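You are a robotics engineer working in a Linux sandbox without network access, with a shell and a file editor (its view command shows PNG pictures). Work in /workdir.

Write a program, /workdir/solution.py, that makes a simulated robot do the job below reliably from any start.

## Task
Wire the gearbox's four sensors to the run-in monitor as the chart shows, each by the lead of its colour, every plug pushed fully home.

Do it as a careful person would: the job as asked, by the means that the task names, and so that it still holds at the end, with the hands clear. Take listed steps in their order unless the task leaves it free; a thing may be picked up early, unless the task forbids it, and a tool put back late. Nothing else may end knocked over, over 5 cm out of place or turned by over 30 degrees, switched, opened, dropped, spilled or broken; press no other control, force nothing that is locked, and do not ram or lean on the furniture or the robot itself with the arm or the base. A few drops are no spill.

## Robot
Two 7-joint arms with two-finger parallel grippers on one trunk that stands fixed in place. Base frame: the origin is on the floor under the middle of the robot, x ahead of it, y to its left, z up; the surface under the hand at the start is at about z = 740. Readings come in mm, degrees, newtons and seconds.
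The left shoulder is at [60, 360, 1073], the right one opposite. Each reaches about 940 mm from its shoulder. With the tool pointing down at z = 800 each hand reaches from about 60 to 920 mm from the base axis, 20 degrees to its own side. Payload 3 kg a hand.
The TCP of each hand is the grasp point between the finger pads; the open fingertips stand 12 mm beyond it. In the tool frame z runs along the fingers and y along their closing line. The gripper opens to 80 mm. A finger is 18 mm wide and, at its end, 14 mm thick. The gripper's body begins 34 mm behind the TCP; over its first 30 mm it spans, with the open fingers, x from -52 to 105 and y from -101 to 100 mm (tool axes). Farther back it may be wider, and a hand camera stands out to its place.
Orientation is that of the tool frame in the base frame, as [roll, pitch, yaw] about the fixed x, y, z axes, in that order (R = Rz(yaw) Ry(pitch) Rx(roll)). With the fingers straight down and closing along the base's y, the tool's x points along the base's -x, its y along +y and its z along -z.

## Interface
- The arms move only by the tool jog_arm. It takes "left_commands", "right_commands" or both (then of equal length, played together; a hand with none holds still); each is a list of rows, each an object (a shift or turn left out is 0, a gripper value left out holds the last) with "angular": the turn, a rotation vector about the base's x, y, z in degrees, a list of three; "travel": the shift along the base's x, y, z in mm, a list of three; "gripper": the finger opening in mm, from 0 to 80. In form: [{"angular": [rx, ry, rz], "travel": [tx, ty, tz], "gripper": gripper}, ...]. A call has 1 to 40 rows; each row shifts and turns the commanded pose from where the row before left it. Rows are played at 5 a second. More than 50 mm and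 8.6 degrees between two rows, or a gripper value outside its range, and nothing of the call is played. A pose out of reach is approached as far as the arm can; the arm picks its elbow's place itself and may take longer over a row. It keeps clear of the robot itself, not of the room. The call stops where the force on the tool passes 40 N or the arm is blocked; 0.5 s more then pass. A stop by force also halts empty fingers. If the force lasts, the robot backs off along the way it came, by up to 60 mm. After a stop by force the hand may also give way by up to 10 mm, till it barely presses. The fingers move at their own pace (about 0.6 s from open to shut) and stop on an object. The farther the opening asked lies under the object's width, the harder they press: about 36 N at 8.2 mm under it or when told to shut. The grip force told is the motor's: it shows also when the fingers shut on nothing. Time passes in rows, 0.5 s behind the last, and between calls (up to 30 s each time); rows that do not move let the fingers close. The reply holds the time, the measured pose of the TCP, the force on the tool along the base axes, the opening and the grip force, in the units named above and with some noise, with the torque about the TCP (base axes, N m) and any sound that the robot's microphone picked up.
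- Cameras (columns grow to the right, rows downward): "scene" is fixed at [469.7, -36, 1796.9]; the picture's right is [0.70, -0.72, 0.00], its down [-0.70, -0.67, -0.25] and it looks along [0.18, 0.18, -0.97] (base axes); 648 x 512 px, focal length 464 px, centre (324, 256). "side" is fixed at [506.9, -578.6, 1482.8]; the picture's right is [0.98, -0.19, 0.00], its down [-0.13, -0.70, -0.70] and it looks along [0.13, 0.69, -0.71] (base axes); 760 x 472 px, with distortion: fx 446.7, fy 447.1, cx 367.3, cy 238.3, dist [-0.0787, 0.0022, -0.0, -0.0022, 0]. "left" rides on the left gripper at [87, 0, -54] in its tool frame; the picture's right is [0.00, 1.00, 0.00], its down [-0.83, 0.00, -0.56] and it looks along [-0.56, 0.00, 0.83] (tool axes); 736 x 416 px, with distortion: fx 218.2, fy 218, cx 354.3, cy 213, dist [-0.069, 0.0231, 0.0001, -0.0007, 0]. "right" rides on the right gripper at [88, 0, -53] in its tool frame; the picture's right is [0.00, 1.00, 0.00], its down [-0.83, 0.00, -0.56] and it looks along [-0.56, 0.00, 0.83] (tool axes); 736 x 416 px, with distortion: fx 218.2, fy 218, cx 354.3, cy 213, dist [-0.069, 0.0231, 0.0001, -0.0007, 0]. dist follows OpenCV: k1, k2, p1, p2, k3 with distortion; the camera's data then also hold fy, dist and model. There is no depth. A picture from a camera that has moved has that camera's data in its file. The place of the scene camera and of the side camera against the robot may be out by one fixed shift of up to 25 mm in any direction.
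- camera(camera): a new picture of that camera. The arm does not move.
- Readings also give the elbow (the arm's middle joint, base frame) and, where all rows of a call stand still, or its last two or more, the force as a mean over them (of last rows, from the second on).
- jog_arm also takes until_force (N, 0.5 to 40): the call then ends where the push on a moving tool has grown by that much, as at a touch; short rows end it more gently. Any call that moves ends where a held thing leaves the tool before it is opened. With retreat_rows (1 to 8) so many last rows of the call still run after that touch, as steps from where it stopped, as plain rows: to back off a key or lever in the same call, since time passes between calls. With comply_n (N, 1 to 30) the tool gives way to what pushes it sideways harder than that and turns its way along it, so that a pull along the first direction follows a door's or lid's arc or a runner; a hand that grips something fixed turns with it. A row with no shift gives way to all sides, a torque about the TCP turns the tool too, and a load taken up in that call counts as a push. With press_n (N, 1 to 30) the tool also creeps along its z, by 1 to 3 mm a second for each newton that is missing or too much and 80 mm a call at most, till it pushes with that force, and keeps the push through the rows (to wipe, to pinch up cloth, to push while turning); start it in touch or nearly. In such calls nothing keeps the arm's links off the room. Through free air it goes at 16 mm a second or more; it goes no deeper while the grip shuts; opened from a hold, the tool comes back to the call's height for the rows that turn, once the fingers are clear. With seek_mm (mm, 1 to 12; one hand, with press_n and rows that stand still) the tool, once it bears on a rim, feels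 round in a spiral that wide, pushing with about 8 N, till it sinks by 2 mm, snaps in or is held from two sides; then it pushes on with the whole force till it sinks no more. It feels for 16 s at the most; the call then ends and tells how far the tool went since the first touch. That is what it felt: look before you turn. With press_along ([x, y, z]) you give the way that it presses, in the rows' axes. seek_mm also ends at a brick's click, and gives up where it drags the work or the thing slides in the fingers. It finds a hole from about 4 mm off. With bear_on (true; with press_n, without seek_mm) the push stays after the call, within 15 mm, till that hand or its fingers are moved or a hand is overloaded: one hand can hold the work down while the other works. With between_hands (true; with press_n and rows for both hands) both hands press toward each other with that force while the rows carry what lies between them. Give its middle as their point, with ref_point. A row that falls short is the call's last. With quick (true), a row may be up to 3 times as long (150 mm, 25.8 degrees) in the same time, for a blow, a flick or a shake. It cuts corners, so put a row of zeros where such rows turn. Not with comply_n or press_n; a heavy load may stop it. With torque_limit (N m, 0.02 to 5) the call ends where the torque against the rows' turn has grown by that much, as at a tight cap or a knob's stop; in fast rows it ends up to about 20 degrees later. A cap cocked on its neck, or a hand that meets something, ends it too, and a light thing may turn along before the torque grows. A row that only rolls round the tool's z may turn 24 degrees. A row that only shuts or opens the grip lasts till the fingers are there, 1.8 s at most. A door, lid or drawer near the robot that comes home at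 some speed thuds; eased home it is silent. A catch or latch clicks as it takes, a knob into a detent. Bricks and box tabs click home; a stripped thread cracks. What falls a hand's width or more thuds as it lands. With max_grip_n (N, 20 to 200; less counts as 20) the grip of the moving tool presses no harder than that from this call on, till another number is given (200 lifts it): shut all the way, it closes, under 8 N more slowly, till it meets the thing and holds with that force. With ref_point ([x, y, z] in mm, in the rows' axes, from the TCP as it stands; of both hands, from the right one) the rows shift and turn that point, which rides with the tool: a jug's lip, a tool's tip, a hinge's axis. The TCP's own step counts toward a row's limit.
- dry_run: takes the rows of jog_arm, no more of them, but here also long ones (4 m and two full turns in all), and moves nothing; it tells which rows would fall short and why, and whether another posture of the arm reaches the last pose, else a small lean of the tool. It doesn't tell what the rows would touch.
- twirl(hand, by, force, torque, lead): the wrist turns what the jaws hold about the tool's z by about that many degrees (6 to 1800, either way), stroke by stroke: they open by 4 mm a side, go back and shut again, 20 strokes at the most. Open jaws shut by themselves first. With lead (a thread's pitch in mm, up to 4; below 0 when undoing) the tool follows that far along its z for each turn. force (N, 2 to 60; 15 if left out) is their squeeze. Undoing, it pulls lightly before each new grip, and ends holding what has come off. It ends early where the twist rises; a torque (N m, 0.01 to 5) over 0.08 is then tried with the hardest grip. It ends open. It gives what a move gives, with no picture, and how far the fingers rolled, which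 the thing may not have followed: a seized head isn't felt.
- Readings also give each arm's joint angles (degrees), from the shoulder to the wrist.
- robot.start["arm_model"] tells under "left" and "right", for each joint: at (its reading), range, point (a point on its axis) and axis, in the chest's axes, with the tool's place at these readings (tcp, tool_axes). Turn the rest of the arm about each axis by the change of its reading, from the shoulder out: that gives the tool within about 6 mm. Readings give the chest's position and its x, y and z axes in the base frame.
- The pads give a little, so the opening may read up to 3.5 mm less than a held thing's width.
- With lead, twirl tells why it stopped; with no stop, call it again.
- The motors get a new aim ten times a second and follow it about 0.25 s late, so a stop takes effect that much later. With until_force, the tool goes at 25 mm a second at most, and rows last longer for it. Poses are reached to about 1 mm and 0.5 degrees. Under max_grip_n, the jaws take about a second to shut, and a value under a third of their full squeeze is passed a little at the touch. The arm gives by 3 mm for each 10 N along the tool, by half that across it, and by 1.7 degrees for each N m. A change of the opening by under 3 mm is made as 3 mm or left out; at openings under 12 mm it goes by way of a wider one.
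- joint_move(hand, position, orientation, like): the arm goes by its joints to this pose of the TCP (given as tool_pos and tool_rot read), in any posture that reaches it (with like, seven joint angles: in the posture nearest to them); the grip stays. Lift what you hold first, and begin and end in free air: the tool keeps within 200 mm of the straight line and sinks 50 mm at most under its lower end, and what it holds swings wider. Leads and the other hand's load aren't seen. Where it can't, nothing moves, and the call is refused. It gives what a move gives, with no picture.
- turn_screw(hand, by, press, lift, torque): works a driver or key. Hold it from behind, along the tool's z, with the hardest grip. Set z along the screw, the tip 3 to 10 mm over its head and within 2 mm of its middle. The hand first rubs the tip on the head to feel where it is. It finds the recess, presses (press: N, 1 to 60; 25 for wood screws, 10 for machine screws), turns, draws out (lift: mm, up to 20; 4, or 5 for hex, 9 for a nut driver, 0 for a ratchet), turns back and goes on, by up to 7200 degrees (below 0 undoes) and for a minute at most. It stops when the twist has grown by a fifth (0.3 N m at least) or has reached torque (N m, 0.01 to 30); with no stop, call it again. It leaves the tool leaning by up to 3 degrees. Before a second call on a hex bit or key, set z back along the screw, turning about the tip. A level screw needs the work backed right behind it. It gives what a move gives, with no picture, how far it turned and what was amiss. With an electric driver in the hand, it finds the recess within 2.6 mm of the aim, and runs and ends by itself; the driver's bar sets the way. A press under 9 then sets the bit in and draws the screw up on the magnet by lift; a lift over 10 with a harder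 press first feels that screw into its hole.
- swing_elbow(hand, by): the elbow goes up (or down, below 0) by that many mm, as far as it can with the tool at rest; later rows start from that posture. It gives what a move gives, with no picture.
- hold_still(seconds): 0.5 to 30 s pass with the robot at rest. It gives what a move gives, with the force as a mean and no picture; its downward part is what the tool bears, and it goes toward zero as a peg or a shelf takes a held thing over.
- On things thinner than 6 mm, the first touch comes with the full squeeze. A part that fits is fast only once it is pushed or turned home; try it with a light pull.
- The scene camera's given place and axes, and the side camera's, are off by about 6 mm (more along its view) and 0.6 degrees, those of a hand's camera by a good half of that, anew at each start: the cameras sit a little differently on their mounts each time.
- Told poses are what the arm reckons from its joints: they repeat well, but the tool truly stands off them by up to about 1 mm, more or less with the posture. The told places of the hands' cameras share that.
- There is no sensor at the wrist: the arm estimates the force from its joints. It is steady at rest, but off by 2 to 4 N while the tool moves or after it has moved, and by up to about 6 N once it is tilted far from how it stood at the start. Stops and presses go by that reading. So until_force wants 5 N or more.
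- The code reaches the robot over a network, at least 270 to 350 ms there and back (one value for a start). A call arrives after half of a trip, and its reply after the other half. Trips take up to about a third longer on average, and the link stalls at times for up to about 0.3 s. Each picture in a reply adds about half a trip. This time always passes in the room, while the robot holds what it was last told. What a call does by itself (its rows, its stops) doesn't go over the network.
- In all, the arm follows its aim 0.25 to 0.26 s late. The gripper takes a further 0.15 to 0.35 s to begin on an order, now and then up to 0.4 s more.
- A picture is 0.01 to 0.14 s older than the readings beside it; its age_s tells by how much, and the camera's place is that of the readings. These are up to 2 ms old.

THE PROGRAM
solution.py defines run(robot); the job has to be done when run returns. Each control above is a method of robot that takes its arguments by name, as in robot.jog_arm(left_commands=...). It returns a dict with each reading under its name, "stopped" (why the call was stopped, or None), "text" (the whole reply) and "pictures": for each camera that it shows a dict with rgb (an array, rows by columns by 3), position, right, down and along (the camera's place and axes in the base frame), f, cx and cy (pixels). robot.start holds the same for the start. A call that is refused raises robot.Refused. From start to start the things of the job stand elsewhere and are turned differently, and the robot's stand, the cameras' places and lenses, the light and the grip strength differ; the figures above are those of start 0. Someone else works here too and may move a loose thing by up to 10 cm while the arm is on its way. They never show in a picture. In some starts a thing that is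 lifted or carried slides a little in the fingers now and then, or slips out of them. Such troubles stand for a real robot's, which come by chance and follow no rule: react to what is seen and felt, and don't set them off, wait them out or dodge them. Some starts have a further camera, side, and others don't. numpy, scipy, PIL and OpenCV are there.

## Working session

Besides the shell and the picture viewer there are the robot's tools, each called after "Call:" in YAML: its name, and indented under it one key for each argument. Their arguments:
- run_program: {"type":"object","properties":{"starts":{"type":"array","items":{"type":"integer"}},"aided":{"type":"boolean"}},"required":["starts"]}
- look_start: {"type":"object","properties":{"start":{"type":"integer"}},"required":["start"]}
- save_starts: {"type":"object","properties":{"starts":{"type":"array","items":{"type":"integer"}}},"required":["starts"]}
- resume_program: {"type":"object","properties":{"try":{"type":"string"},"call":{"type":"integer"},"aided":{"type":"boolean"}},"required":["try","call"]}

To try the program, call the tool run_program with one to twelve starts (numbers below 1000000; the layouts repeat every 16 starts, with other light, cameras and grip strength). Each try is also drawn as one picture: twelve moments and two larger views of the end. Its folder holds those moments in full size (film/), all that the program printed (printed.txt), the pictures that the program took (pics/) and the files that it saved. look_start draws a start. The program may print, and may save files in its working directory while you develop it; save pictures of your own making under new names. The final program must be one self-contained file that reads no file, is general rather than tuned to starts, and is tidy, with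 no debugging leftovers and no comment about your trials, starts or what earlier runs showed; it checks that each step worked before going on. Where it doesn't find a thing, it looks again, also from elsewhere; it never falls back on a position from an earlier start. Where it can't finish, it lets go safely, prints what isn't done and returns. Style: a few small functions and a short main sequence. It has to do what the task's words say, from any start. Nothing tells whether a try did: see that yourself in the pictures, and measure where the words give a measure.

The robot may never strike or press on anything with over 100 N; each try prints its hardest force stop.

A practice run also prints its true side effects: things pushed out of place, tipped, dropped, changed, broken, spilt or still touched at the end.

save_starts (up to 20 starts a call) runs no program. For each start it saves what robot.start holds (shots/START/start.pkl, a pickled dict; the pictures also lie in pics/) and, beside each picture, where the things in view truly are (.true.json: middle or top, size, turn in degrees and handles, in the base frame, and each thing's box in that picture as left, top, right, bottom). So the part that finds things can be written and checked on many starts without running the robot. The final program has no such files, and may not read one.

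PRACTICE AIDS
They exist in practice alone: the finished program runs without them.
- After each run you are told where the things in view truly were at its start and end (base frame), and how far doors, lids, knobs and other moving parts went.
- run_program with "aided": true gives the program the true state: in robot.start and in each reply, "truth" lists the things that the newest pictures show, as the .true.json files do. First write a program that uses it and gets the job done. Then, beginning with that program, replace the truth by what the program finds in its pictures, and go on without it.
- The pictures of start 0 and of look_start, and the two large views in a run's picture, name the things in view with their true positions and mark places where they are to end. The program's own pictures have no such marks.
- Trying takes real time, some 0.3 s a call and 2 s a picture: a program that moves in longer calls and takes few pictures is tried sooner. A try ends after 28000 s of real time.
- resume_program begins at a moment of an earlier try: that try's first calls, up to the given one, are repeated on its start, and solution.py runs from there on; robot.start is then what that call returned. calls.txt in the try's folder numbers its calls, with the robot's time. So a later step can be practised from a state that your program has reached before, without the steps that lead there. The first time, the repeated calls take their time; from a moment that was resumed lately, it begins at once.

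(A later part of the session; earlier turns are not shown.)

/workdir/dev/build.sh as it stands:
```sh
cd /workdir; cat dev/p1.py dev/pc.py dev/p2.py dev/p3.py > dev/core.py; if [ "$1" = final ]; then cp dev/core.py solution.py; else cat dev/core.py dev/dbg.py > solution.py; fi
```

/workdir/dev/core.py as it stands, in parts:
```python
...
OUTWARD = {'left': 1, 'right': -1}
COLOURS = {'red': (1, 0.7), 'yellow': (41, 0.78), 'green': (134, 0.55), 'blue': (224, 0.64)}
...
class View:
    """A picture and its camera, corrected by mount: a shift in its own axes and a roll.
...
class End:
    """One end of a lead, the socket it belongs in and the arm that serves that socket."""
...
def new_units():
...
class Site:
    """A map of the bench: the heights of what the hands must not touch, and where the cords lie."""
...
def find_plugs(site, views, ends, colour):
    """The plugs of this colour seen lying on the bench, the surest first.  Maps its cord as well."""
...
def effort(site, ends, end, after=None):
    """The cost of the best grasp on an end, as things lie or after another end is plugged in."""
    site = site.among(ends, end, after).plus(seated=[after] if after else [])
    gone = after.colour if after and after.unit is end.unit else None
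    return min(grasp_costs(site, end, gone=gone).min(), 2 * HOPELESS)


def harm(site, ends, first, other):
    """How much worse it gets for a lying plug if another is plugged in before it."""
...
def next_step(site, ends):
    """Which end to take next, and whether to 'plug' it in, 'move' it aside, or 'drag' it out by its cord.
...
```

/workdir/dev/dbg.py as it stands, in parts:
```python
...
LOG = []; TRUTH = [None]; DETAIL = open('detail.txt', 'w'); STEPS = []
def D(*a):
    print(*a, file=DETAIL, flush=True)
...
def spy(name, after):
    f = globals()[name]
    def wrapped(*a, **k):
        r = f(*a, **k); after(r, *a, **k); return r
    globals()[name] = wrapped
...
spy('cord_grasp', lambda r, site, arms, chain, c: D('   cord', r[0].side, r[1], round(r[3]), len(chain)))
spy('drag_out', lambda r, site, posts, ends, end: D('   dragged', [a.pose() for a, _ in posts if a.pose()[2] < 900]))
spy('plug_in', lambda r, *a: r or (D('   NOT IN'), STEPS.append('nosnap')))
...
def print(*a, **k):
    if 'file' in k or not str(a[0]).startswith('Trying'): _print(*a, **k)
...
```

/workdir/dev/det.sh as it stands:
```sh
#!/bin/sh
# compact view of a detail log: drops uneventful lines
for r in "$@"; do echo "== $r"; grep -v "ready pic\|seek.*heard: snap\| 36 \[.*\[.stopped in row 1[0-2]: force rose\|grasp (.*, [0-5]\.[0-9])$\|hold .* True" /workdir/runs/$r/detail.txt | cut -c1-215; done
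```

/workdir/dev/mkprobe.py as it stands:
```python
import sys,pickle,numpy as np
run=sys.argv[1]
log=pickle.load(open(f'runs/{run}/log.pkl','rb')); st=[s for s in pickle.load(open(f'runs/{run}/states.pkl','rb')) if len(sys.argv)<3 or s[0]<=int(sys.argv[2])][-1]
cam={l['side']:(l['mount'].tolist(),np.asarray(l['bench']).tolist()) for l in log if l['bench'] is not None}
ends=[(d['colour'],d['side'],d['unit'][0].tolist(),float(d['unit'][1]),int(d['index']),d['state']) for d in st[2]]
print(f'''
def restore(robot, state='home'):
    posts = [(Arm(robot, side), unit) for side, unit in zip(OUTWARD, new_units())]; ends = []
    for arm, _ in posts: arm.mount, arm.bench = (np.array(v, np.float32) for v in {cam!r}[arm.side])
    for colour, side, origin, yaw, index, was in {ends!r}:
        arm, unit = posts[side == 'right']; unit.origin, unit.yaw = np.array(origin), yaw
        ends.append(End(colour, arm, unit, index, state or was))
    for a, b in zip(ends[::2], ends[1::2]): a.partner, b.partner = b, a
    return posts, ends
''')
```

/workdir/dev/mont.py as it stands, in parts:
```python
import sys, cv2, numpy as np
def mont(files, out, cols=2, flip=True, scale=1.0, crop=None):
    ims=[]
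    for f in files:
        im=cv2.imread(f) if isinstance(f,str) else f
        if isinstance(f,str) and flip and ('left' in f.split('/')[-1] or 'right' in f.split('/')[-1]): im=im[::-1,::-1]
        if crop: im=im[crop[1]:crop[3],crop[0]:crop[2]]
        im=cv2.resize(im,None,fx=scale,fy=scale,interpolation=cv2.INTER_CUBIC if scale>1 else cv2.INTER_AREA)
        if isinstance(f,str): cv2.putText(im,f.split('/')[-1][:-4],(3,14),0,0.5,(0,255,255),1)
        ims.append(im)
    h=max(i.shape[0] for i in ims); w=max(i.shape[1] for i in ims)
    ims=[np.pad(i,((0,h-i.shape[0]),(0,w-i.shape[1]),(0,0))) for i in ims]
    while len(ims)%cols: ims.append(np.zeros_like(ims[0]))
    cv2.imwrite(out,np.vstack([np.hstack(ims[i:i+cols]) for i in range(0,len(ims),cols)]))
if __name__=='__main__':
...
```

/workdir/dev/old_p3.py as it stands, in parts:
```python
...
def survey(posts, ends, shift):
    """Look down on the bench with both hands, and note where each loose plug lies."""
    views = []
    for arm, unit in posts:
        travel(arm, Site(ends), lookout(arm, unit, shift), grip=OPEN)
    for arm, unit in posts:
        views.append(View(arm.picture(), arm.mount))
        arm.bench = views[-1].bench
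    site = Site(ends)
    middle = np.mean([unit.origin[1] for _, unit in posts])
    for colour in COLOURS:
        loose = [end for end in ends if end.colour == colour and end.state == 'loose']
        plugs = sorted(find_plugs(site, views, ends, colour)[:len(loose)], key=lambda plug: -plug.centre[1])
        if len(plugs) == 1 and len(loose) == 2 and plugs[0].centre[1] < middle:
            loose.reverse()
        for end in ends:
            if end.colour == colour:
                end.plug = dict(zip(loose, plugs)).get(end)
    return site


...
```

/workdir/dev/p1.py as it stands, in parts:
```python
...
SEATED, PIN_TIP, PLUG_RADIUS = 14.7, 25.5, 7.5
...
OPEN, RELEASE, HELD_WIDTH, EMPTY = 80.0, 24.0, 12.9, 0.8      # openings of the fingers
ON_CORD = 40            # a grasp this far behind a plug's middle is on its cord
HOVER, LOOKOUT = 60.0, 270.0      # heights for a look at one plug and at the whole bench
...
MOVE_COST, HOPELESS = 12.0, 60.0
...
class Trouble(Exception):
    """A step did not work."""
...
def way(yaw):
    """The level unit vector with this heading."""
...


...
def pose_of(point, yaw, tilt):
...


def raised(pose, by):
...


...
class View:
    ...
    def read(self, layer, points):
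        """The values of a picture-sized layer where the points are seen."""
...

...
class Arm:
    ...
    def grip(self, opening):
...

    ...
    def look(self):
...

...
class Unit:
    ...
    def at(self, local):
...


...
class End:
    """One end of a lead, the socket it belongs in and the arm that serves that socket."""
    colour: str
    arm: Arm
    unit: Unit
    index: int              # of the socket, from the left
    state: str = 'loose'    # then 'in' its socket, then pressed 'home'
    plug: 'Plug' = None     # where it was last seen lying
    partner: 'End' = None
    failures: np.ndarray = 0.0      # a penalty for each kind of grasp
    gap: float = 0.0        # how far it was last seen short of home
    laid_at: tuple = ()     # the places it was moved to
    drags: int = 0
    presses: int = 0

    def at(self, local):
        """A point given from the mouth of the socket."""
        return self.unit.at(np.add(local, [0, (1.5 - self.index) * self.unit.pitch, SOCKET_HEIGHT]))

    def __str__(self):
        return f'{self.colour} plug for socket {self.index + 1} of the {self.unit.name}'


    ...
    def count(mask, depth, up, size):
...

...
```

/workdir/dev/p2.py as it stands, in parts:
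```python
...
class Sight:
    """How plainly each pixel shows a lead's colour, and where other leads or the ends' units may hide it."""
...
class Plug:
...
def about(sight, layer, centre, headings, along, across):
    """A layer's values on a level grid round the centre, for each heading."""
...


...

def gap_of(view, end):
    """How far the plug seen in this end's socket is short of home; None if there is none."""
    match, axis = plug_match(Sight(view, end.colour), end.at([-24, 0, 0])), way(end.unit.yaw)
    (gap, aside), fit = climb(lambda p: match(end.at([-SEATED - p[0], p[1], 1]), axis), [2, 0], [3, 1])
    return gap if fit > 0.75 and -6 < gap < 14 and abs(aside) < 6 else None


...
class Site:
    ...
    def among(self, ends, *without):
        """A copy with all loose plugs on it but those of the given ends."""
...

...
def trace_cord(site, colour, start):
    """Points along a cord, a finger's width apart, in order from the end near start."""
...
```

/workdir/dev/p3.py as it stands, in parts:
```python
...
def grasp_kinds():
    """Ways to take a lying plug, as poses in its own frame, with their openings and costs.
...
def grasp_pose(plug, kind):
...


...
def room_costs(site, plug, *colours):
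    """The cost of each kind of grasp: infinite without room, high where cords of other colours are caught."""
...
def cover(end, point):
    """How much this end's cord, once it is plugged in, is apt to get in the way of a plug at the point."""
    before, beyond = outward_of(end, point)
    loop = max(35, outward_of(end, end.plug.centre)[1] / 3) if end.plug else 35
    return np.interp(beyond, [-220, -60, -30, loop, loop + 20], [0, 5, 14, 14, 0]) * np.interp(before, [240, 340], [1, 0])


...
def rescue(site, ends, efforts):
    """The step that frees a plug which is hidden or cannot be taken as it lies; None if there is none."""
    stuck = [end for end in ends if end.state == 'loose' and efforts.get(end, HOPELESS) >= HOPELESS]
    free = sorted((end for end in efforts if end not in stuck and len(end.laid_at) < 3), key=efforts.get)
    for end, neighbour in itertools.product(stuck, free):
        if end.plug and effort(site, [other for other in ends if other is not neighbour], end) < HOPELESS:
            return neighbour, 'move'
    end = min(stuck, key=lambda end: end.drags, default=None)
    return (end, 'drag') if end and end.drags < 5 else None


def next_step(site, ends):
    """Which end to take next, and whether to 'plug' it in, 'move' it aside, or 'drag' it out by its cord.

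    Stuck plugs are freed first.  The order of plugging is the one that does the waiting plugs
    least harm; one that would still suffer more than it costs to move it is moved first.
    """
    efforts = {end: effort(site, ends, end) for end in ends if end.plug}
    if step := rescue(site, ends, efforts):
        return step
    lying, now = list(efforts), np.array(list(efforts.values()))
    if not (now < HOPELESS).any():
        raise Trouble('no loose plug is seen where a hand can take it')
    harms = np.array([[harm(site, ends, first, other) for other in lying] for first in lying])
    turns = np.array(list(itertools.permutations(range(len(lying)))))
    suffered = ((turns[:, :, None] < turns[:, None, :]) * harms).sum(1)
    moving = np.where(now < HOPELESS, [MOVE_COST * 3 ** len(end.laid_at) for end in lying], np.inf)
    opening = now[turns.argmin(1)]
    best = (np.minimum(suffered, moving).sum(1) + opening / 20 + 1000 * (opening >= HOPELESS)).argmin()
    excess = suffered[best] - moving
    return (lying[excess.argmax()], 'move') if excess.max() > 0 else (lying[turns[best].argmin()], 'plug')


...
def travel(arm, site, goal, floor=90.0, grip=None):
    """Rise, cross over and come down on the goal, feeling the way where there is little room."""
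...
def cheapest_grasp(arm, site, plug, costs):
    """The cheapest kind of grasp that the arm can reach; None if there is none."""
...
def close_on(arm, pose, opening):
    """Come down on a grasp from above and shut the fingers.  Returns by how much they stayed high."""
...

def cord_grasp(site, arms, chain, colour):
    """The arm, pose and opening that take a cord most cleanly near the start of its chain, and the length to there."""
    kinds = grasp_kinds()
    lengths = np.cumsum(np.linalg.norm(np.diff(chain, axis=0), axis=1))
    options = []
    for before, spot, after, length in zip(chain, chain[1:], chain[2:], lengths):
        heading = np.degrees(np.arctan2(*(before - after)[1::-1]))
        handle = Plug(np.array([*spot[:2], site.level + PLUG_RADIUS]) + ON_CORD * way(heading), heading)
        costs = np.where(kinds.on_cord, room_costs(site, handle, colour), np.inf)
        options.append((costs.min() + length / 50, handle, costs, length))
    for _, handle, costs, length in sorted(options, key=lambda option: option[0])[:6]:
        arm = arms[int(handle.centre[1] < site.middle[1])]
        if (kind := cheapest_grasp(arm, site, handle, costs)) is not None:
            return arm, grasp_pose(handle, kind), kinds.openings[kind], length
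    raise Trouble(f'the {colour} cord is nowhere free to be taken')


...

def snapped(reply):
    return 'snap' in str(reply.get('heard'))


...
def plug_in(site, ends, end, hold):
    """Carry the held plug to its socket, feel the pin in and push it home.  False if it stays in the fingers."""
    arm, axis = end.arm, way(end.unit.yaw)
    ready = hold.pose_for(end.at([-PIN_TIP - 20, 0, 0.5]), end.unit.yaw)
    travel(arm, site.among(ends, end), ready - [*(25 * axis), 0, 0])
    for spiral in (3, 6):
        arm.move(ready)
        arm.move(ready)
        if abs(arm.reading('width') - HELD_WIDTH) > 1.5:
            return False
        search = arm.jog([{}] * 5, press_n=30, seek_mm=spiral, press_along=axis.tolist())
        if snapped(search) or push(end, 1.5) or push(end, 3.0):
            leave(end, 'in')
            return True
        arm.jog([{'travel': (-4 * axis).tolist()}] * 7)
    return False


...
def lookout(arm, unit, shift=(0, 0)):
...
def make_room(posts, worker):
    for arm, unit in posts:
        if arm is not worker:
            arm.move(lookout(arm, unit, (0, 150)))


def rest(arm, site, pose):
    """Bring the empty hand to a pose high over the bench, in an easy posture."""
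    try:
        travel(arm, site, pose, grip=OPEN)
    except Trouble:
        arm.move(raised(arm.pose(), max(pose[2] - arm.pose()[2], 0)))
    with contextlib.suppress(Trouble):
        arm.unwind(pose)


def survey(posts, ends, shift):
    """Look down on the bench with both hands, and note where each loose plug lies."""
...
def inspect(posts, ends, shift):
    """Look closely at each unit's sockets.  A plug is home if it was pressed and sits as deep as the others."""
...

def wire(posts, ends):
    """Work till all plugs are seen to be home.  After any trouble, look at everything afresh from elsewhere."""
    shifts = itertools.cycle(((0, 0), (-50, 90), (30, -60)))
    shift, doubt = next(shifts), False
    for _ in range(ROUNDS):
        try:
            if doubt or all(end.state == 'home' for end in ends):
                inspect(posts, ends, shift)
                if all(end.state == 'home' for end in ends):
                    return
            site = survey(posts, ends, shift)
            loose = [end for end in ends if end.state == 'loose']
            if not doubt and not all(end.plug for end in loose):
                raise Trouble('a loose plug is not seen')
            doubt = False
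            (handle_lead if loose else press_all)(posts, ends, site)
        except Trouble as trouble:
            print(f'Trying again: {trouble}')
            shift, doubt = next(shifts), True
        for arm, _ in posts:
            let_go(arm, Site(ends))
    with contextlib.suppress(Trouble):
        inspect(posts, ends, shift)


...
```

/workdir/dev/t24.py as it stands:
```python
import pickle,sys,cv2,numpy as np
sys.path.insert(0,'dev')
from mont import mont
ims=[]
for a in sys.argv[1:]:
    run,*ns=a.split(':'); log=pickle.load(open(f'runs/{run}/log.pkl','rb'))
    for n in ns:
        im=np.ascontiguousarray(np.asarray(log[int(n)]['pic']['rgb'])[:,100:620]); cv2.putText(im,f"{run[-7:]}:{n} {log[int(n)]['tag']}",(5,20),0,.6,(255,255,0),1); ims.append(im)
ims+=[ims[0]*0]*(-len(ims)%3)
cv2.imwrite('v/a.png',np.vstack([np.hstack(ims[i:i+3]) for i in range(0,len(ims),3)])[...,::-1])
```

```bash
cd /workdir && cat > dev/t31.py <<'E'
import sys,pickle,json,cv2,glob,numpy as np
sys.path.insert(0,'dev')
from core import *
np.set_printoptions(suppress=True,precision=1,linewidth=170)
def load(run,n):
    f=glob.glob(f'runs/{run}/pics/{n:03d}_*.png')[0]; j=json.load(open(f[:-3]+'json')); j={k:(np.array(v) if isinstance(v,list) else v) for k,v in j.items()}
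    j['rgb']=cv2.imread(f)[...,::-1]; return j
def setup(logrun,states=None):
    log=pickle.load(open(f'runs/{logrun}/log.pkl','rb')); st=pickle.load(open(f'runs/{logrun}/states.pkl','rb'))[0]
    mounts={l['side']:l['mount'] for l in log if l['bench'] is not None}
    units=dict(zip(OUTWARD,new_units())); ends=[]
    arms={s:SimpleNamespace(side=s) for s in OUTWARD}
    for d in st[2]:
        u=units[d['side']]; u.origin,u.yaw=d['unit']; ends.append(End(d['colour'],arms[d['side']],u,d['index']))
    for a,b in zip(ends[::2],ends[1::2]): a.partner,b.partner=b,a
    return ends,mounts,log
def see(ends,views):
    site=Site(ends)
    for colour in COLOURS:
        loose=[e for e in ends if e.colour==colour and e.state=='loose']
        plugs=sorted(find_plugs(site,views,ends,colour)[:len(loose)],key=lambda p:-p.centre[1])
        if len(plugs)==1 and len(loose)==2 and plugs[0].centre[1]<site.middle[1]: loose.reverse()
        for e in ends:
            if e.colour==colour: e.plug=dict(zip(loose,plugs)).get(e)
    return site
def nm(e): return e.colour[0]+e.unit.name[0]
if __name__=='__main__':
    ends,mounts,log=setup('039_start108')
    for views in ([View(load('038_start108',57),mounts['left']),View(load('038_start108',58),mounts['right'])],[View(log[15]['pic'],mounts['left']),View(log[16]['pic'],mounts['right'])]):
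        site=see(ends,views)
        print([nm(e) for e in ends]); print(np.array([effort(site,ends,e) for e in ends]))
        print(np.array([[harm(site,ends,a,b) for b in ends] for a in ends]))
        e,a=next_step(site,ends); print(nm(e),a, ends[0].plug)
E
python3 dev/t31.py
```

```text
['rg', 'rm', 'yg', 'ym', 'gg', 'gm', 'bg', 'bm']
[19.   0.5  0.   1.3  0.   0.5  0.5  4.9]
[[ 0.  28.4 14.8  0.1  0.1  0.2 14.6  0.4]
 [ 1.8  0.   0.3  0.1  0.1  0.2  1.4 21.1]
 [ 6.8  0.5  0.   0.1  0.1  0.2  1.4  0.4]
 [ 1.8  0.5  1.1  0.   0.1 13.3  1.4 10.8]
 [ 2.3  0.5  0.3  0.1  0.   0.2  1.4  0.4]
 [ 1.8  0.5  0.3  0.1  0.1  0.   1.4  0.4]
 [ 1.4  0.5  1.2  0.1  0.1  0.2  0.   0.4]
 [ 1.8  0.5  0.3 -0.7  0.1  0.2  1.4  0. ]]
rg move Plug(centre=array([575.4, 331.7, 747.8]), heading=np.float64(87.77374859335987), fit=np.float64(0.9595407300199416))
['rg', 'rm', 'yg', 'ym', 'gg', 'gm', 'bg', 'bm']
[18.8  0.5  0.   1.4  0.   0.5  0.5  1.2]
[[ 0.  28.4 14.8  0.1  0.1  0.2 14.6  0.4]
 [ 1.8  0.   0.3  0.   0.1  0.2  1.4 23. ]
 [ 7.4  0.5  0.   0.1  0.1  0.2  1.4  0.4]
 [ 1.8  0.5  1.   0.   0.1 13.3  1.4 13.8]
 [ 3.2  0.5  0.3  0.1  0.   0.2  1.4  0.4]
 [ 1.8  0.5  0.3  0.1  0.1  0.   1.4  0.4]
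 [ 1.6  0.5  1.4  0.1  0.1  0.2  0.   0.4]
 [ 1.8  0.5  0.3 -0.8  0.1  0.2  1.4  0. ]]
rg move Plug(centre=array([575.6, 331.3, 747.8]), heading=np.float64(88.18648928685127), fit=np.float64(0.9601061724108054))
```

```bash
cd /workdir && mkdir -p dev/bak && cp dev/p1.py dev/p2.py dev/p3.py dev/pc.py dev/dbg.py dev/bak/ && python3 - <<'E'
import re
def sub(f,a,b):
    s=open(f).read(); assert s.count(a)==1,(f,a,s.count(a)); open(f,'w').write(s.replace(a,b))
p1,p2,p3='dev/p1.py','dev/p2.py','dev/p3.py'
sub(p1,"""    drags: int = 0
""","""    pulled_at: tuple = ()   # the places where its cord was taken
    drags: int = 0
""")
sub(p3,"""    return np.interp(beyond, [-220, -60, -30, loop, loop + 20], [0, 5, 14, 14, 0]) * np.interp(before, [240, 340], [1, 0])
""","""    nearness = np.interp(before, [60, 90, 240, 340], [2, 1, 1, 0])
    return np.interp(beyond, [-220, -60, -30, loop, loop + 20], [0, 5, 14, 14, 0]) * nearness
""")
sub(p3,"""    return (end, 'drag') if end and end.drags < 5 else None
""","""    return (end, 'drag') if end and (end.drags < 5 or min(efforts.values(), default=HOPELESS) >= HOPELESS) else None
""")
sub(p3,"""    if not (now < HOPELESS).any():
        raise Trouble('no loose plug is seen where a hand can take it')
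""","")
s=open(p3).read()
a=s.index("def cord_grasp("); b=s.index("def snapped(")
s=s[:a]+'''def cord_grasp(site, arms, chain, end):
    """The arm, pose and opening that take a cord most cleanly near the start of its chain, and the length to there."""
    kinds = grasp_kinds()
    lengths = np.cumsum(np.linalg.norm(np.diff(chain, axis=0), axis=1))
    options = []
    for before, spot, after, length in zip(chain, chain[1:], chain[2:], lengths):
        heading = np.degrees(np.arctan2(*(before - after)[1::-1]))
        handle = Plug(np.array([*spot[:2], site.level + PLUG_RADIUS]) + ON_CORD * way(heading), heading)
        costs = np.where(kinds.on_cord, room_costs(site, handle, end.colour), np.inf)
        tried = sum(max(8 - np.linalg.norm(spot[:2] - place) / 8, 0) for place in end.pulled_at)
        options.append((costs.min() + length / 50 + tried, handle, costs, length))
    for _, handle, costs, length in sorted(options, key=lambda option: option[0])[:6]:
        arm = arms[int(handle.centre[1] < site.middle[1])]
        if (kind := cheapest_grasp(arm, site, handle, costs)) is not None:
            return arm, grasp_pose(handle, kind), kinds.openings[kind] - 8, length
    raise Trouble(f'the {end.colour} cord is nowhere free to be taken')


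def drag_out(site, posts, ends, end):
    """Draw a plug that is hidden or out of the fingers' reach away from the units by its cord."""
    end.drags, end.failures, partner, site = end.drags + 1, 0.0, end.partner, site.among(ends)
    if end.plug:
        chain = trace_cord(site, end.colour, end.plug.centre)
    elif partner.plug or partner.state != 'loose':
        chain = trace_cord(site, end.colour, partner.plug.centre if partner.plug else partner.at([-50, 0, -40]))[::-1]
    else:
        raise Trouble(f'the {end.colour} lead is not seen')
    arm, pose, opening, length = cord_grasp(site, [arm for arm, _ in posts], chain, end)
    end.pulled_at = (*end.pulled_at, pose[:2].copy())
    make_room(posts, arm)
    travel(arm, site, raised(pose, HOVER), grip=opening)
    pose[:3] += cord_offset(Sight(arm.look(), end.colour, ends), raised(pose, -12)[:3], pose[3])
    close_on(arm, raised(pose, -2), opening)
    past_plugs = 60 * any(other.state != 'loose' for other in ends)
    reach, across = length + 30 + 30 * min(end.drags, 3) + past_plugs, pose[1] - chain[0, 1]
    back = np.clip(chain[0, 0] - site.middle[0] + 290, 0, np.sqrt(max(reach ** 2 - across ** 2, 0)))
    across = np.sqrt(reach ** 2 - back ** 2) * np.sign(across)
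    goal = pose_of([chain[0, 0] - back, chain[0, 1] + across, pose[2] + 14], pose[3] / 2, pose[4])
    try:
        travel(arm, site, goal, floor=45)
    finally:
        arm.grip(RELEASE)


'''+s[b:]
open(p3,'w').write(s)
s=open(p2).read()
a=s.index("def gap_of(")
s=s[:a]+'''def cord_offset(sight, spot, heading):
    """The sideways shift from a spot on the bench to the cord that runs past it with this heading."""
    across = np.arange(-15.0, 16.0)
    seen = ndimage.gaussian_filter1d(about(sight, sight.layer, spot, [heading], [-3, 0, 3], across)[0].mean(0), 1.5)
    if seen.max() < 0.3:
        raise Trouble('the cord is not lying as it was seen')
    return across[seen.argmax()] * way(heading + 90)


'''+s[a:]
open(p2,'w').write(s)
sub(p3,"""    for arm, unit in posts:
        travel(arm, Site(ends), pose_of(unit.at([-45, shift[1] / 4, 165]), unit.yaw, 10), grip=OPEN)
""","""    site = Site(ends)
    for arm, unit in posts:
        rest(arm, site, lookout(arm, unit, shift))
    for arm, unit in posts:
        travel(arm, site, pose_of(unit.at([-45, shift[1] / 4, 165]), unit.yaw, 10), grip=OPEN)
""")
sub(p3,'''    """Work till all plugs are seen to be home.  After any trouble, look at everything afresh from elsewhere."""
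''','''    """Work till all plugs are seen to be home, and tell if they are.  After trouble, look afresh from elsewhere."""
''')
sub(p3,"""                if all(end.state == 'home' for end in ends):
                    return
""","""                if all(end.state == 'home' for end in ends):
                    return True
""")
sub(p3,"""    with contextlib.suppress(Trouble):
        inspect(posts, ends, shift)


""","""    return False


""")
sub(p3,"""    wire(posts, ends)
    missing = [str(end) for end in ends if end.state != 'home']
    print(f"Not done, as these are not surely home: {'; '.join(missing)}." if missing else 'All eight plugs are home.')
""","""    if wire(posts, ends):
        print('All eight plugs are home.')
    else:
        unsure = '; '.join(str(end) for end in ends if end.state != 'home')
        print(f"Not done, as these are not surely home: {unsure or 'all plugs, since the last look failed'}.")
""")
sub('dev/dbg.py',"spy('drag_out'","spy('cord_offset', lambda r, *a: D(f'   offset pic{len(LOG) - 1}', r))\nspy('drag_out'")
E
sh dev/build.sh; python3 dev/t31.py | grep Plug
cat > dev/probe_wire.py <<'E'
def _run(robot):
    global ROUNDS
    posts, ends = restore(robot, None)
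    for end in ends:
        if nm(end) in SEATED_NOW: end.state = 'in'
    global press_all
    def press_all(*a): raise SystemExit
    ROUNDS = 14
    try: wire(posts, ends)
    except SystemExit: print('ALL IN')
E
cat > dev/mkwire.sh <<'E'
cd /workdir; sh dev/build.sh; python3 dev/mkprobe.py $1 $2 >> solution.py; echo "SEATED_NOW = '$3'.split()" >> solution.py; cat dev/probe_wire.py >> solution.py
E
sh dev/mkwire.sh 039_start108 24 "bg bm"; grep -n camera runs/038_start108/calls.txt | sed -n 48,62p | tr '\n' ' '; awk '$2>965 && $2<1002' runs/039_start108/calls.txt | tr '\n' ' '
```

```text
rg move Plug(centre=array([575.4, 331.7, 747.8]), heading=np.float64(87.77374859335987), fit=np.float64(0.9595407300199416))
rg move Plug(centre=array([575.6, 331.3, 747.8]), heading=np.float64(88.18648928685127), fit=np.float64(0.9601061724108054))
280:280 689.5 s camera 298:298 748.3 s camera 302:302 755.7 s camera 310:310 768.7 s camera 311:311 769.2 s camera 324:324 805.0 s camera 328:328 811.9 s camera 336:336 824.1 s camera 337:337 824.5 s camera 350:350 861.9 s camera 354:354 869.3 s camera 362:362 882.7 s camera 363:363 883.1 s camera 376:376 919.1 s camera 380:380 926.0 s camera 406 965.1 s jog_arm 407 966.1 s joint_move 408 968.8 s jog_arm 409 970.1 s jog_arm 410 971.6 s joint_move 411 971.9 s camera 412 972.4 s camera 413 977.7 s jog_arm 414 979.1 s jog_arm 415 979.4 s camera 416 982.1 s jog_arm 417 985.0 s jog_arm 418 986.4 s jog_arm 419 986.7 s camera 420 989.3 s jog_arm 421 991.1 s jog_arm 422 992.5 s jog_arm 423 993.7 s joint_move 424 995.5 s jog_arm 425 996.9 s jog_arm 426 1000.1 s joint_move 427 1000.4 s camera 428 1000.9 s camera 
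```

Call:
resume_program:
  try: "039_start108"
  call: 123

```text
start 108: the program ran to its end; ended at 906 s after 245 calls; force stops 0; side effects: none; picture: runs/041_start108/film.png
truly, at the start (base frame, mm): red lead middle [561.0, 48.0, 743.0]; red plug middle [578.0, 332.0, 747.0], turned -3.0 degrees; red plug middle [542.0, -236.0, 747.0], turned -3.0 degrees; blue lead middle [548.0, 215.0, 743.0]; blue plug middle [581.0, 498.0, 747.0], turned -6.0 degrees; blue plug middle [517.0, -68.0, 747.0], turned -6.0 degrees; yellow lead middle [498.0, 119.0, 743.0]; yellow plug middle [509.0, 403.0, 747.0], turned -2.0 degrees; yellow plug middle [488.0, -166.0, 747.0], turned -2.0 degrees; green lead middle [385.0, 162.0, 743.0]; green plug middle [363.0, 446.0, 747.0], turned 5.0 degrees; green plug middle [406.0, -122.0, 747.0], turned 5.0 degrees
truly, at the end (base frame, mm): red lead middle [534.0, 177.0, 767.0]; red plug middle [620.0, 390.0, 786.0], turned -91.0 degrees; red plug middle [619.0, -37.0, 785.0], turned -89.0 degrees; blue lead middle [496.0, 170.0, 757.0]; blue plug middle [620.0, 330.0, 786.0], turned -86.0 degrees; blue plug middle [619.0, 68.0, 785.0], turned 94.0 degrees; yellow lead middle [506.0, 109.0, 758.0]; yellow plug middle [620.0, 270.0, 786.0], turned -87.0 degrees; yellow plug middle [620.0, -88.0, 786.0], turned 88.0 degrees; green lead middle [478.0, 116.0, 760.0]; green plug middle [620.0, 210.0, 786.0], turned -90.0 degrees; green plug middle [620.0, 16.0, 786.0], turned 90.0 degrees
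ALL IN
rm:drag T rm:drag rg:move yg rg rm gm gg ym
```

```bash
cd /workdir && ls runs | tail -4 && sh dev/det.sh 041_start108 | head -40 && diff <(cat dev/bak/p3.py) dev/p3.py | head -120
```

```text
039_start101
039_start108
040_start108
041_start108
== 041_start108
t=290.5 pic0 rg[-213,113]94 rm[-4,17]-91 yg[-127,105]84 ym[-146,159]-91 gg[-273,147]94 gm[-227,113]-86
  -> drag rm
   grasp ([-40.0, 0.0, 7.65449273936192, -10.0, 20.0], 25.1)
   cord right [444.8 132.7 755.5 -42.7  20. ] 328 37
   offset pic2 [1.4 1.5 0. ]
     jog r 317.6 12 [437.5 153.6 785.3 -39.9  20.2] [3.7 0.  0.7] 3.4 ['stopped in row 2: force rose']
   TROUBLE the right arm stopped in row 2 (right hand): the force on the tool changed by as much as was asked; the comman
   inspect pic3 bg:-0.4 bm:-0.7
t=366.2 pic5 rg[-211,115]79 rm[-11,14]-78 yg[-128,103]89 ym[-147,158]-95 gg[-273,146]94 gm[-228,112]-86
  -> drag rm
   grasp ([-40.0, 0.0, 7.65449273936192, 0.0, 20.0], 22.0)
   cord left [ 394.8  344.7  755.5 -116.6   20. ] 567 36
   offset pic7 [ 1.8 -0.9  0. ]
   dragged [array([344.5, 636.6, 770.2, -58.1,  20. ])]
t=426.7 pic8 rg[-320,411]102 rm[-131,-185]-79 yg[-128,103]89 ym[-147,158]-94 gg[-273,146]95 gm[-228,113]-86
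  -> move rg
   grasp ([-11.0, 0.0, 7.65449273936192, 0.0, 20.0], 12.0)
   laid [-201,128] [756.   90.3  20. ]
t=492.3 pic11 rg[-233,205]-169 rm[-130,-184]-71 yg[-129,103]90 ym[-146,158]-94 gg[-273,146]93 gm[-227,113]-86
  -> plug yg
t=559.0 pic14 rg[-233,204]-173 rm[-126,-139]-78 ym[-145,154]-89 gg[-272,146]95 gm[-227,113]-85
  -> plug rg
t=629.8 pic17 rm[-121,-141]-70 ym[-146,154]-90 gg[-273,146]94 gm[-227,112]-86
  -> plug rm
t=702.5 pic20 ym[-146,153]-90 gg[-273,146]94 gm[-228,112]-86
  -> plug gm
t=768.7 pic23 ym[-146,154]-90 gg[-273,144]94
  -> plug gg
t=841.2 pic26 ym[-146,154]-90
  -> plug ym
t=905.2 pic29 
72c72,73
<     return np.interp(beyond, [-220, -60, -30, loop, loop + 20], [0, 5, 14, 14, 0]) * np.interp(before, [240, 340], [1, 0])
---
>     nearness = np.interp(before, [60, 90, 240, 340], [2, 1, 1, 0])
>     return np.interp(beyond, [-220, -60, -30, loop, loop + 20], [0, 5, 14, 14, 0]) * nearness
101c102
<     return (end, 'drag') if end and end.drags < 5 else None
---
>     return (end, 'drag') if end and (end.drags < 5 or min(efforts.values(), default=HOPELESS) >= HOPELESS) else None
114,115d114
<     if not (now < HOPELESS).any():
<         raise Trouble('no loose plug is seen where a hand can take it')
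280c279
< def cord_grasp(site, arms, chain, colour):
---
> def cord_grasp(site, arms, chain, end):
288,289c287,289
<         costs = np.where(kinds.on_cord, room_costs(site, handle, colour), np.inf)
<         options.append((costs.min() + length / 50, handle, costs, length))
---
>         costs = np.where(kinds.on_cord, room_costs(site, handle, end.colour), np.inf)
>         tried = sum(max(8 - np.linalg.norm(spot[:2] - place) / 8, 0) for place in end.pulled_at)
>         options.append((costs.min() + length / 50 + tried, handle, costs, length))
293,294c293,294
<             return arm, grasp_pose(handle, kind), kinds.openings[kind], length
<     raise Trouble(f'the {colour} cord is nowhere free to be taken')
---
>             return arm, grasp_pose(handle, kind), kinds.openings[kind] - 8, length
>     raise Trouble(f'the {end.colour} cord is nowhere free to be taken')
299c299
<     end.drags, partner, site = end.drags + 1, end.partner, site.among(ends)
---
>     end.drags, end.failures, partner, site = end.drags + 1, 0.0, end.partner, site.among(ends)
306c306,307
<     arm, pose, opening, length = cord_grasp(site, [arm for arm, _ in posts], chain, end.colour)
---
>     arm, pose, opening, length = cord_grasp(site, [arm for arm, _ in posts], chain, end)
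>     end.pulled_at = (*end.pulled_at, pose[:2].copy())
309,312c310,315
<     close_on(arm, pose, opening)
<     reach = length + 30 + 30 * end.drags
<     back = np.clip(chain[0, 0] - site.middle[0] + 290, 0, 0.95 * reach)
<     across = np.sqrt(reach ** 2 - back ** 2) * np.sign(pose[1] - chain[0, 1])
---
>     pose[:3] += cord_offset(Sight(arm.look(), end.colour, ends), raised(pose, -12)[:3], pose[3])
>     close_on(arm, raised(pose, -2), opening)
>     past_plugs = 60 * any(other.state != 'loose' for other in ends)
>     reach, across = length + 30 + 30 * min(end.drags, 3) + past_plugs, pose[1] - chain[0, 1]
>     back = np.clip(chain[0, 0] - site.middle[0] + 290, 0, np.sqrt(max(reach ** 2 - across ** 2, 0)))
>     across = np.sqrt(reach ** 2 - back ** 2) * np.sign(across)
314,316c317,320
<     travel(arm, site, goal, floor=45)
<     arm.grip(RELEASE)
<     end.failures = 0.0
---
>     try:
>         travel(arm, site, goal, floor=45)
>     finally:
>         arm.grip(RELEASE)
410a415,417
>     site = Site(ends)
>     for arm, unit in posts:
>         rest(arm, site, lookout(arm, unit, shift))
412c419
<         travel(arm, Site(ends), pose_of(unit.at([-45, shift[1] / 4, 165]), unit.yaw, 10), grip=OPEN)
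---
>         travel(arm, site, pose_of(unit.at([-45, shift[1] / 4, 165]), unit.yaw, 10), grip=OPEN)
502c509
<     """Work till all plugs are seen to be home.  After any trouble, look at everything afresh from elsewhere."""
---
>     """Work till all plugs are seen to be home, and tell if they are.  After trouble, look afresh from elsewhere."""
510c517
<                     return
---
>                     return True
522,523c529
<     with contextlib.suppress(Trouble):
<         inspect(posts, ends, shift)
---
>     return False
534,536c540,544
<     wire(posts, ends)
<     missing = [str(end) for end in ends if end.state != 'home']
<     print(f"Not done, as these are not surely home: {'; '.join(missing)}." if missing else 'All eight plugs are home.')
---
>     if wire(posts, ends):
>         print('All eight plugs are home.')
>     else:
>         unsure = '; '.join(str(end) for end in ends if end.state != 'home')
>         print(f"Not done, as these are not surely home: {unsure or 'all plugs, since the last look failed'}.")
```

```bash
cd /workdir && python3 - <<'E'
def sub(f,a,b):
    s=open(f).read(); assert s.count(a)==1,(f,a,s.count(a)); open(f,'w').write(s.replace(a,b))
p3='dev/p3.py'
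sub(p3,"""        costs = np.where(kinds.on_cord, room_costs(site, handle, end.colour), np.inf)
""","""        snags = room_costs(site, handle, end.colour) - kinds.costs
        costs = np.where(kinds.on_cord, kinds.costs + 3 * snags, np.inf)
""")
sub(p3,"""    across = np.sqrt(reach ** 2 - back ** 2) * np.sign(across)
    goal = pose_of([chain[0, 0] - back, chain[0, 1] + across, pose[2] + 14], pose[3] / 2, pose[4])
""","""    aside = np.clip(chain[0, 1] + np.sqrt(reach ** 2 - back ** 2) * np.sign(across), *(site.middle[1] + [-450, 450]))
    goal = pose_of([chain[0, 0] - back, aside, pose[2] + 14], pose[3] / 2, pose[4])
""".replace("site.middle[1] + [-450, 450]","site.middle[1] + np.array([-450, 450])"))
E
sh dev/mkwire.sh 039_start108 24 "bg bm rg yg ym gg gm"; grep -n "aside = " solution.py | awk '{print length($0)}'
```

```text
132
```

Call:
resume_program:
  try: "039_start108"
  call: 412

```text
start 108: the program ran to its end; ended at 1158 s after 80 calls; force stops 0; side effects: none; picture: runs/042_start108/film.png
truly, at the start (base frame, mm): red lead middle [561.0, 48.0, 743.0]; red plug middle [578.0, 332.0, 747.0], turned -3.0 degrees; red plug middle [542.0, -236.0, 747.0], turned -3.0 degrees; blue lead middle [548.0, 215.0, 743.0]; blue plug middle [581.0, 498.0, 747.0], turned -6.0 degrees; blue plug middle [517.0, -68.0, 747.0], turned -6.0 degrees; yellow lead middle [498.0, 119.0, 743.0]; yellow plug middle [509.0, 403.0, 747.0], turned -2.0 degrees; yellow plug middle [488.0, -166.0, 747.0], turned -2.0 degrees; green lead middle [385.0, 162.0, 743.0]; green plug middle [363.0, 446.0, 747.0], turned 5.0 degrees; green plug middle [406.0, -122.0, 747.0], turned 5.0 degrees
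truly, at the end (base frame, mm): red lead middle [528.0, 173.0, 767.0]; red plug middle [620.0, 390.0, 786.0], turned 90.0 degrees; red plug middle [620.0, -36.0, 787.0], turned 89.0 degrees; blue lead middle [497.0, 164.0, 756.0]; blue plug middle [620.0, 330.0, 786.0], turned -86.0 degrees; blue plug middle [619.0, 67.0, 785.0], turned 97.0 degrees; yellow lead middle [505.0, 104.0, 757.0]; yellow plug middle [620.0, 270.0, 785.0], turned -85.0 degrees; yellow plug middle [619.0, -88.0, 786.0], turned 87.0 degrees; green lead middle [481.0, 129.0, 758.0]; green plug middle [620.0, 210.0, 785.0], turned -86.0 degrees; green plug middle [620.0, 16.0, 786.0], turned 91.0 degrees
ALL IN
rm:drag rm m rm
```

```bash
cd /workdir && sh dev/det.sh $(ls runs | tail -1) | head -60; sh dev/mkwire.sh 039_start108 24 "bg bm rm yg ym gg gm"
```

```text
== 042_start108
t=981.5 pic0 rm[-13,11]-56
  -> drag rm
   grasp ([-40.0, 0.0, 7.65449273936192, 0.0, 20.0], 22.2)
   cord right [500.8 106.7 755.5 -50.9  20. ] 212 34
   offset pic2 [2.3 1.9 0. ]
   dragged [array([344.8, 162.9, 769.6, -25.3,  19.7])]
t=1037.6 pic3 rm[-148,-75]-14
  -> plug rm
   grasp ([-3.0, 0.0, 9.3, 0.0, 0.0], 19.6)
   hold [  3.    0.  -11.9] False 12.9
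   laid [-180,-4] [761.2 -89.9   0.1]
t=1093.3 pic6 rm[-174,11]-67
  -> plug rm
t=1157.4 pic9 
```

Call:
resume_program:
  try: "038_start108"
  call: 311

```text
start 108: the program ran to its end; ended at 1618 s after 411 calls; force stops 0; side effects: none; picture: runs/043_start108/film.png
truly, at the start (base frame, mm): red lead middle [561.0, 48.0, 743.0]; red plug middle [578.0, 332.0, 747.0], turned -3.0 degrees; red plug middle [542.0, -236.0, 747.0], turned -3.0 degrees; blue lead middle [548.0, 215.0, 743.0]; blue plug middle [581.0, 498.0, 747.0], turned -6.0 degrees; blue plug middle [517.0, -68.0, 747.0], turned -6.0 degrees; yellow lead middle [498.0, 119.0, 743.0]; yellow plug middle [509.0, 403.0, 747.0], turned -2.0 degrees; yellow plug middle [488.0, -166.0, 747.0], turned -2.0 degrees; green lead middle [385.0, 162.0, 743.0]; green plug middle [363.0, 446.0, 747.0], turned 5.0 degrees; green plug middle [406.0, -122.0, 747.0], turned 5.0 degrees
truly, at the end (base frame, mm): red lead middle [421.0, 55.0, 751.0]; red plug middle [488.0, 131.0, 748.0], turned -86.0 degrees; red plug middle [619.0, -36.0, 785.0], turned 95.0 degrees; blue lead middle [500.0, 149.0, 758.0]; blue plug middle [619.0, 329.0, 786.0], turned -85.0 degrees; blue plug middle [619.0, 67.0, 786.0], turned 95.0 degrees; yellow lead middle [503.0, 101.0, 759.0]; yellow plug middle [619.0, 269.0, 786.0], turned -86.0 degrees; yellow plug middle [619.0, -88.0, 785.0], turned 93.0 degrees; green lead middle [476.0, 107.0, 767.0]; green plug middle [619.0, 209.0, 786.0], turned -88.0 degrees; green plug middle [620.0, 16.0, 786.0], turned 87.0 degrees
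rg:drag T rg:drag T rg:drag T rg:drag T rg:drag T rg:drag T rg:drag T rg:drag T rg:drag T rg:drag T rg:drag T rg:drag T hook T T T T
```

```bash
cd /workdir && sh dev/det.sh $(ls runs | tail -1) | head -70
```

```text
== 043_start108
t=777.0 pic0 rg[-14,70]56
  -> drag rg
   grasp ([-40.0, 0.0, 8.192304845413265, 170.0, 30.0], 29.8)
   cord right [548.8 -11.3 756.  -29.4  30. ] 569 36
   offset pic2 [ -7.4 -13.1  -0. ]
   TROUBLE the right fingers have no proper hold
   inspect pic3 rm:-0.4 yg:-0.5 ym:-0.7 gg:0.1 gm:-0.4 bg:-0.4 bm:-1.5
t=844.7 pic5 rg[-14,69]53
  -> drag rg
   grasp ([-40.0, 0.0, 8.192304845413265, -10.0, 30.0], 29.8)
   cord left [544.8 272.7 756.   32.5  30. ] 202 36
   offset pic7 [ 2.7 -4.2 -0. ]
     jog l 871.1 12 [531.8 257.5 814.2  30.9  30.8] [ 5.9  2.5 -1.5] 5.1 ['stopped in row 2: force rose']
   TROUBLE the left arm stopped in row 2 (left hand): the force on the tool changed by as much as was asked; the commande
   inspect pic8 rm:-0.2 yg:-0.2 ym:-0.2 gg:0.3 gm:-0.2 bg:-0.1 bm:-1.7
t=918.7 pic10 rg[-25,70]51
  -> drag rg
   grasp ([-40.0, 0.0, 7.65449273936192, -60.0, 20.0], 41.5)
   cord left [496.8 256.7 755.5 -36.4  20. ] 167 33
   offset pic12 [0. 0. 0.]
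     jog l 944.9 12 [469.1 234.9 786.6 -32.7  20.4] [ 6.4  2.4 -1.1] 3.1 ['stopped in row 2: force rose']
   TROUBLE the left arm stopped in row 2 (left hand): the force on the tool changed by as much as was asked; the commande
   inspect pic13 rm:-0.5 yg:-0.3 ym:-0.5 gg:-0.1 gm:-0.4 bg:-0.5 bm:-1.6
t=994.2 pic15 rg[-22,30]39
  -> drag rg
   grasp ([-40.0, 0.0, 7.65449273936192, 0.0, 20.0], 26.8)
   cord right [486.8  78.7 755.5 118.3  20. ] 392 32
   offset pic17 [-0. -0.  0.]
     jog r 1021.2 12 [458.   27.7 786.2 106.4  19.8] [-2.   0.5  2.1] 2.4 ['stopped in row 3: force rose']
   TROUBLE the right arm stopped in row 3 (right hand): the force on the tool changed by as much as was asked; the comman
   inspect pic18 rm:0.1 yg:-0.1 ym:-1.1 gg:-0.0 gm:-0.2 bg:-0.4 bm:-1.1
t=1069.8 pic20 rg[-20,28]66
  -> drag rg
   grasp ([-40.0, 0.0, 7.65449273936192, -10.0, 20.0], 24.3)
   cord right [458.8  98.7 755.5  83.2  20. ] 355 34
   offset pic22 [-3.   0.4  0. ]
     jog r 1094.1 12 [442.   71.6 786.7  77.9  20.3] [2.5 6.7 3.5] 3.4 ['stopped in row 2: force rose']
   TROUBLE the right arm stopped in row 2 (right hand): the force on the tool changed by as much as was asked; the comman
   inspect pic23 rm:-0.5 yg:-0.0 ym:-0.4 gg:-0.1 gm:-0.5 bg:0.2 bm:-0.2
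t=1141.8 pic25 rg[-13,7]59
  -> drag rg
   grasp ([-40.0, 0.0, 8.192304845413265, 180.0, 30.0], 25.5)
   cord right [560.8 -27.3 756.   -8.5  30. ] 509 32
   offset pic27 [-0.1 -1.  -0. ]
   TROUBLE the right fingers have no proper hold
   inspect pic28 rm:-0.3 yg:-0.0 ym:-0.3 gg:-0.1 gm:-0.4 bg:0.1 bm:-0.9
t=1208.0 pic30 rg[-14,3]50
  -> drag rg
   grasp ([-40.0, 0.0, 7.65449273936192, 180.0, 20.0], 25.0)
   cord right [552.8 -21.3 755.5  -7.6  20. ] 520 34
   offset pic32 [-0.9 -6.9 -0. ]
   TROUBLE the right fingers have no proper hold
   inspect pic33 rm:0.2 yg:-0.2 ym:-0.9 gg:-0.3 gm:-0.1 bg:-0.1 bm:-0.7
t=1275.8 pic35 rg:loose
  -> drag rg
   grasp ([-40.0, 0.0, 7.65449273936192, -20.0, 20.0], 35.2)
   cord right [446.8 102.7 755.5  70.   20. ] 86 20
   offset pic37 [ 0.9 -0.3 -0. ]
     jog r 1299.4 12 [436.1  85.3 786.4  65.1  20.1] [4.8 4.9 2.1] 3.4 ['stopped in row 2: force rose']
   TROUBLE the right arm stopped in row 2 (right hand): the force on the tool changed by as much as was asked; the comman
   inspect pic38 rm:-0.3 yg:0.3 ym:-0.2 gg:0.0 gm:-0.2 bg:0.3 bm:-0.2
t=1347.1 pic40 rg[-13,1]63
  -> drag rg
   grasp ([-40.0, 0.0, 7.65449273936192, 10.0, 20.0], 32.8)
   cord right [446.8  98.7 755.5  90.   20. ] 371 32
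   offset pic42 [-4.  0.  0.]
     jog r 1371.7 12 [438.3  84.  786.   87.1  20.6] [2.  4.  2.8] 3.4 ['stopped in row 1: force rose']
   TROUBLE the right arm stopped in row 1 (right hand): the force on the tool changed by as much as was asked; the comman
   inspect pic43 rm:-0.2 yg:0.3 ym:-0.2 gg:0.0 gm:-0.2 bg:0.5 bm:0.0
```

```bash
cd /workdir && sh dev/det.sh 043_start108 | tail -n +71; python3 dev/t24.py 043_start108:0:2:7:10:12:15:17:20:22
```

```text
t=1419.5 pic45 rg[-14,-3]69
  -> drag rg
   grasp ([-40.0, 0.0, 8.192304845413265, 180.0, 30.0], 25.5)
   cord right [562.8 -23.3 756.   -6.3  30. ] 538 35
   offset pic47 [-0.7 -6.  -0. ]
   TROUBLE the right fingers have no proper hold
   inspect pic48 rm:-0.1 yg:0.1 ym:-0.5 gg:0.2 gm:-0.7 bg:0.3 bm:-1.3
t=1486.7 pic50 rg[-19,-9]-46
  -> drag rg
   grasp ([-40.0, 0.0, 7.65449273936192, 180.0, 20.0], 25.1)
   cord right [546.8 -15.3 755.5  -2.7  20. ] 498 31
   offset pic52 [ -0.5 -10.   -0. ]
   TROUBLE the right fingers have no proper hold
   inspect pic53 rm:-0.4 yg:0.3 ym:-0.3 gg:0.2 gm:-0.1 bg:0.5 bm:-0.2
t=1555.7 pic55 rg[-13,-2]63
  -> drag rg
   grasp ([-40.0, 0.0, 8.192304845413265, -50.0, 30.0], 55.0)
   cord left [558.8 196.7 756.  -15.3  30. ] 169 31
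   offset pic57 [-0.3 -1.  -0. ]
     jog l 1590.0 12 [370.3 100.4 784.2  -8.6  30.2] [ 5.2  4.  -0.4] 2.7 ['stopped in row 10: force rose']
   TROUBLE the left arm stopped in row 10 (left hand): the force on the tool changed by as much as was asked; the command
     jog l 1596.0 10 [374.7 104.1 838.6  -7.9  30.3] [ 6.2  3.  -0.9] 23.1 ['stopped in row 4: force rose']
     jog l 1611.7 10 [371.5 102.9 833.5 110.   -0.4] [ 0.2  1.5 -0.6] 23.8 ['left hand out of reach, approached as far as the arm can: row 3 (row 3: joint 5, 6 at its end (1 is at the shoulder); short by 11.']
   UNHOOKED [371.5 102.9 833.5 110.   -0.4]
     jog l 1612.7 None [371.1 103.8 838.1 110.   -0.9] [-0.1  1.1 -1.1] 23.8 ['left hand out of reach, approached as far as the arm can: row 1 (row 1: joint 5, 6 at its end (1 is at the shoulder); short by 7.0']
   TROUBLE the left arm cannot reach its goal
     jog l 1613.7 None [370.2 104.3 842.8 109.9  -1.3] [ 0.2  2.  -1.4] 23.8 ['left hand out of reach, approached as far as the arm can: row 1 (row 1: joint 5, 6 at its end (1 is at the shoulder); short by 30.']
   TROUBLE the left arm cannot reach its goal
     jog l 1614.7 10 [369.5 105.2 845.9 110.   -1.3] [-0.2  1.8 -0.9] 23.8 ['left hand out of reach, approached as far as the arm can: row 1 (row 1: joint 5, 6 at its end (1 is at the shoulder); short by 15.']
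     jog l 1615.7 None [369.4 105.6 849.1 110.   -1.8] [-0.3  2.  -0.7] 23.8 ['left hand out of reach, approached as far as the arm can: row 1 (row 1: joint 5, 6 at its end (1 is at the shoulder); short by 7.0']
   TROUBLE the left arm cannot reach its goal
     jog l 1616.7 None [367.9 106.2 853.  110.   -1.8] [-0.4  2.3 -0.6] 23.8 ['left hand out of reach, approached as far as the arm can: row 1 (row 1: joint 5, 6 at its end (1 is at the shoulder); short by 28.']
   TROUBLE the left arm cannot reach its goal
     jog l 1617.7 10 [368.2 106.6 857.2 110.   -2.3] [ 0.1  1.2 -1. ] 23.8 ['left hand out of reach, approached as far as the arm can: row 1 (row 1: joint 5, 6 at its end (1 is at the shoulder); short by 16.']
```

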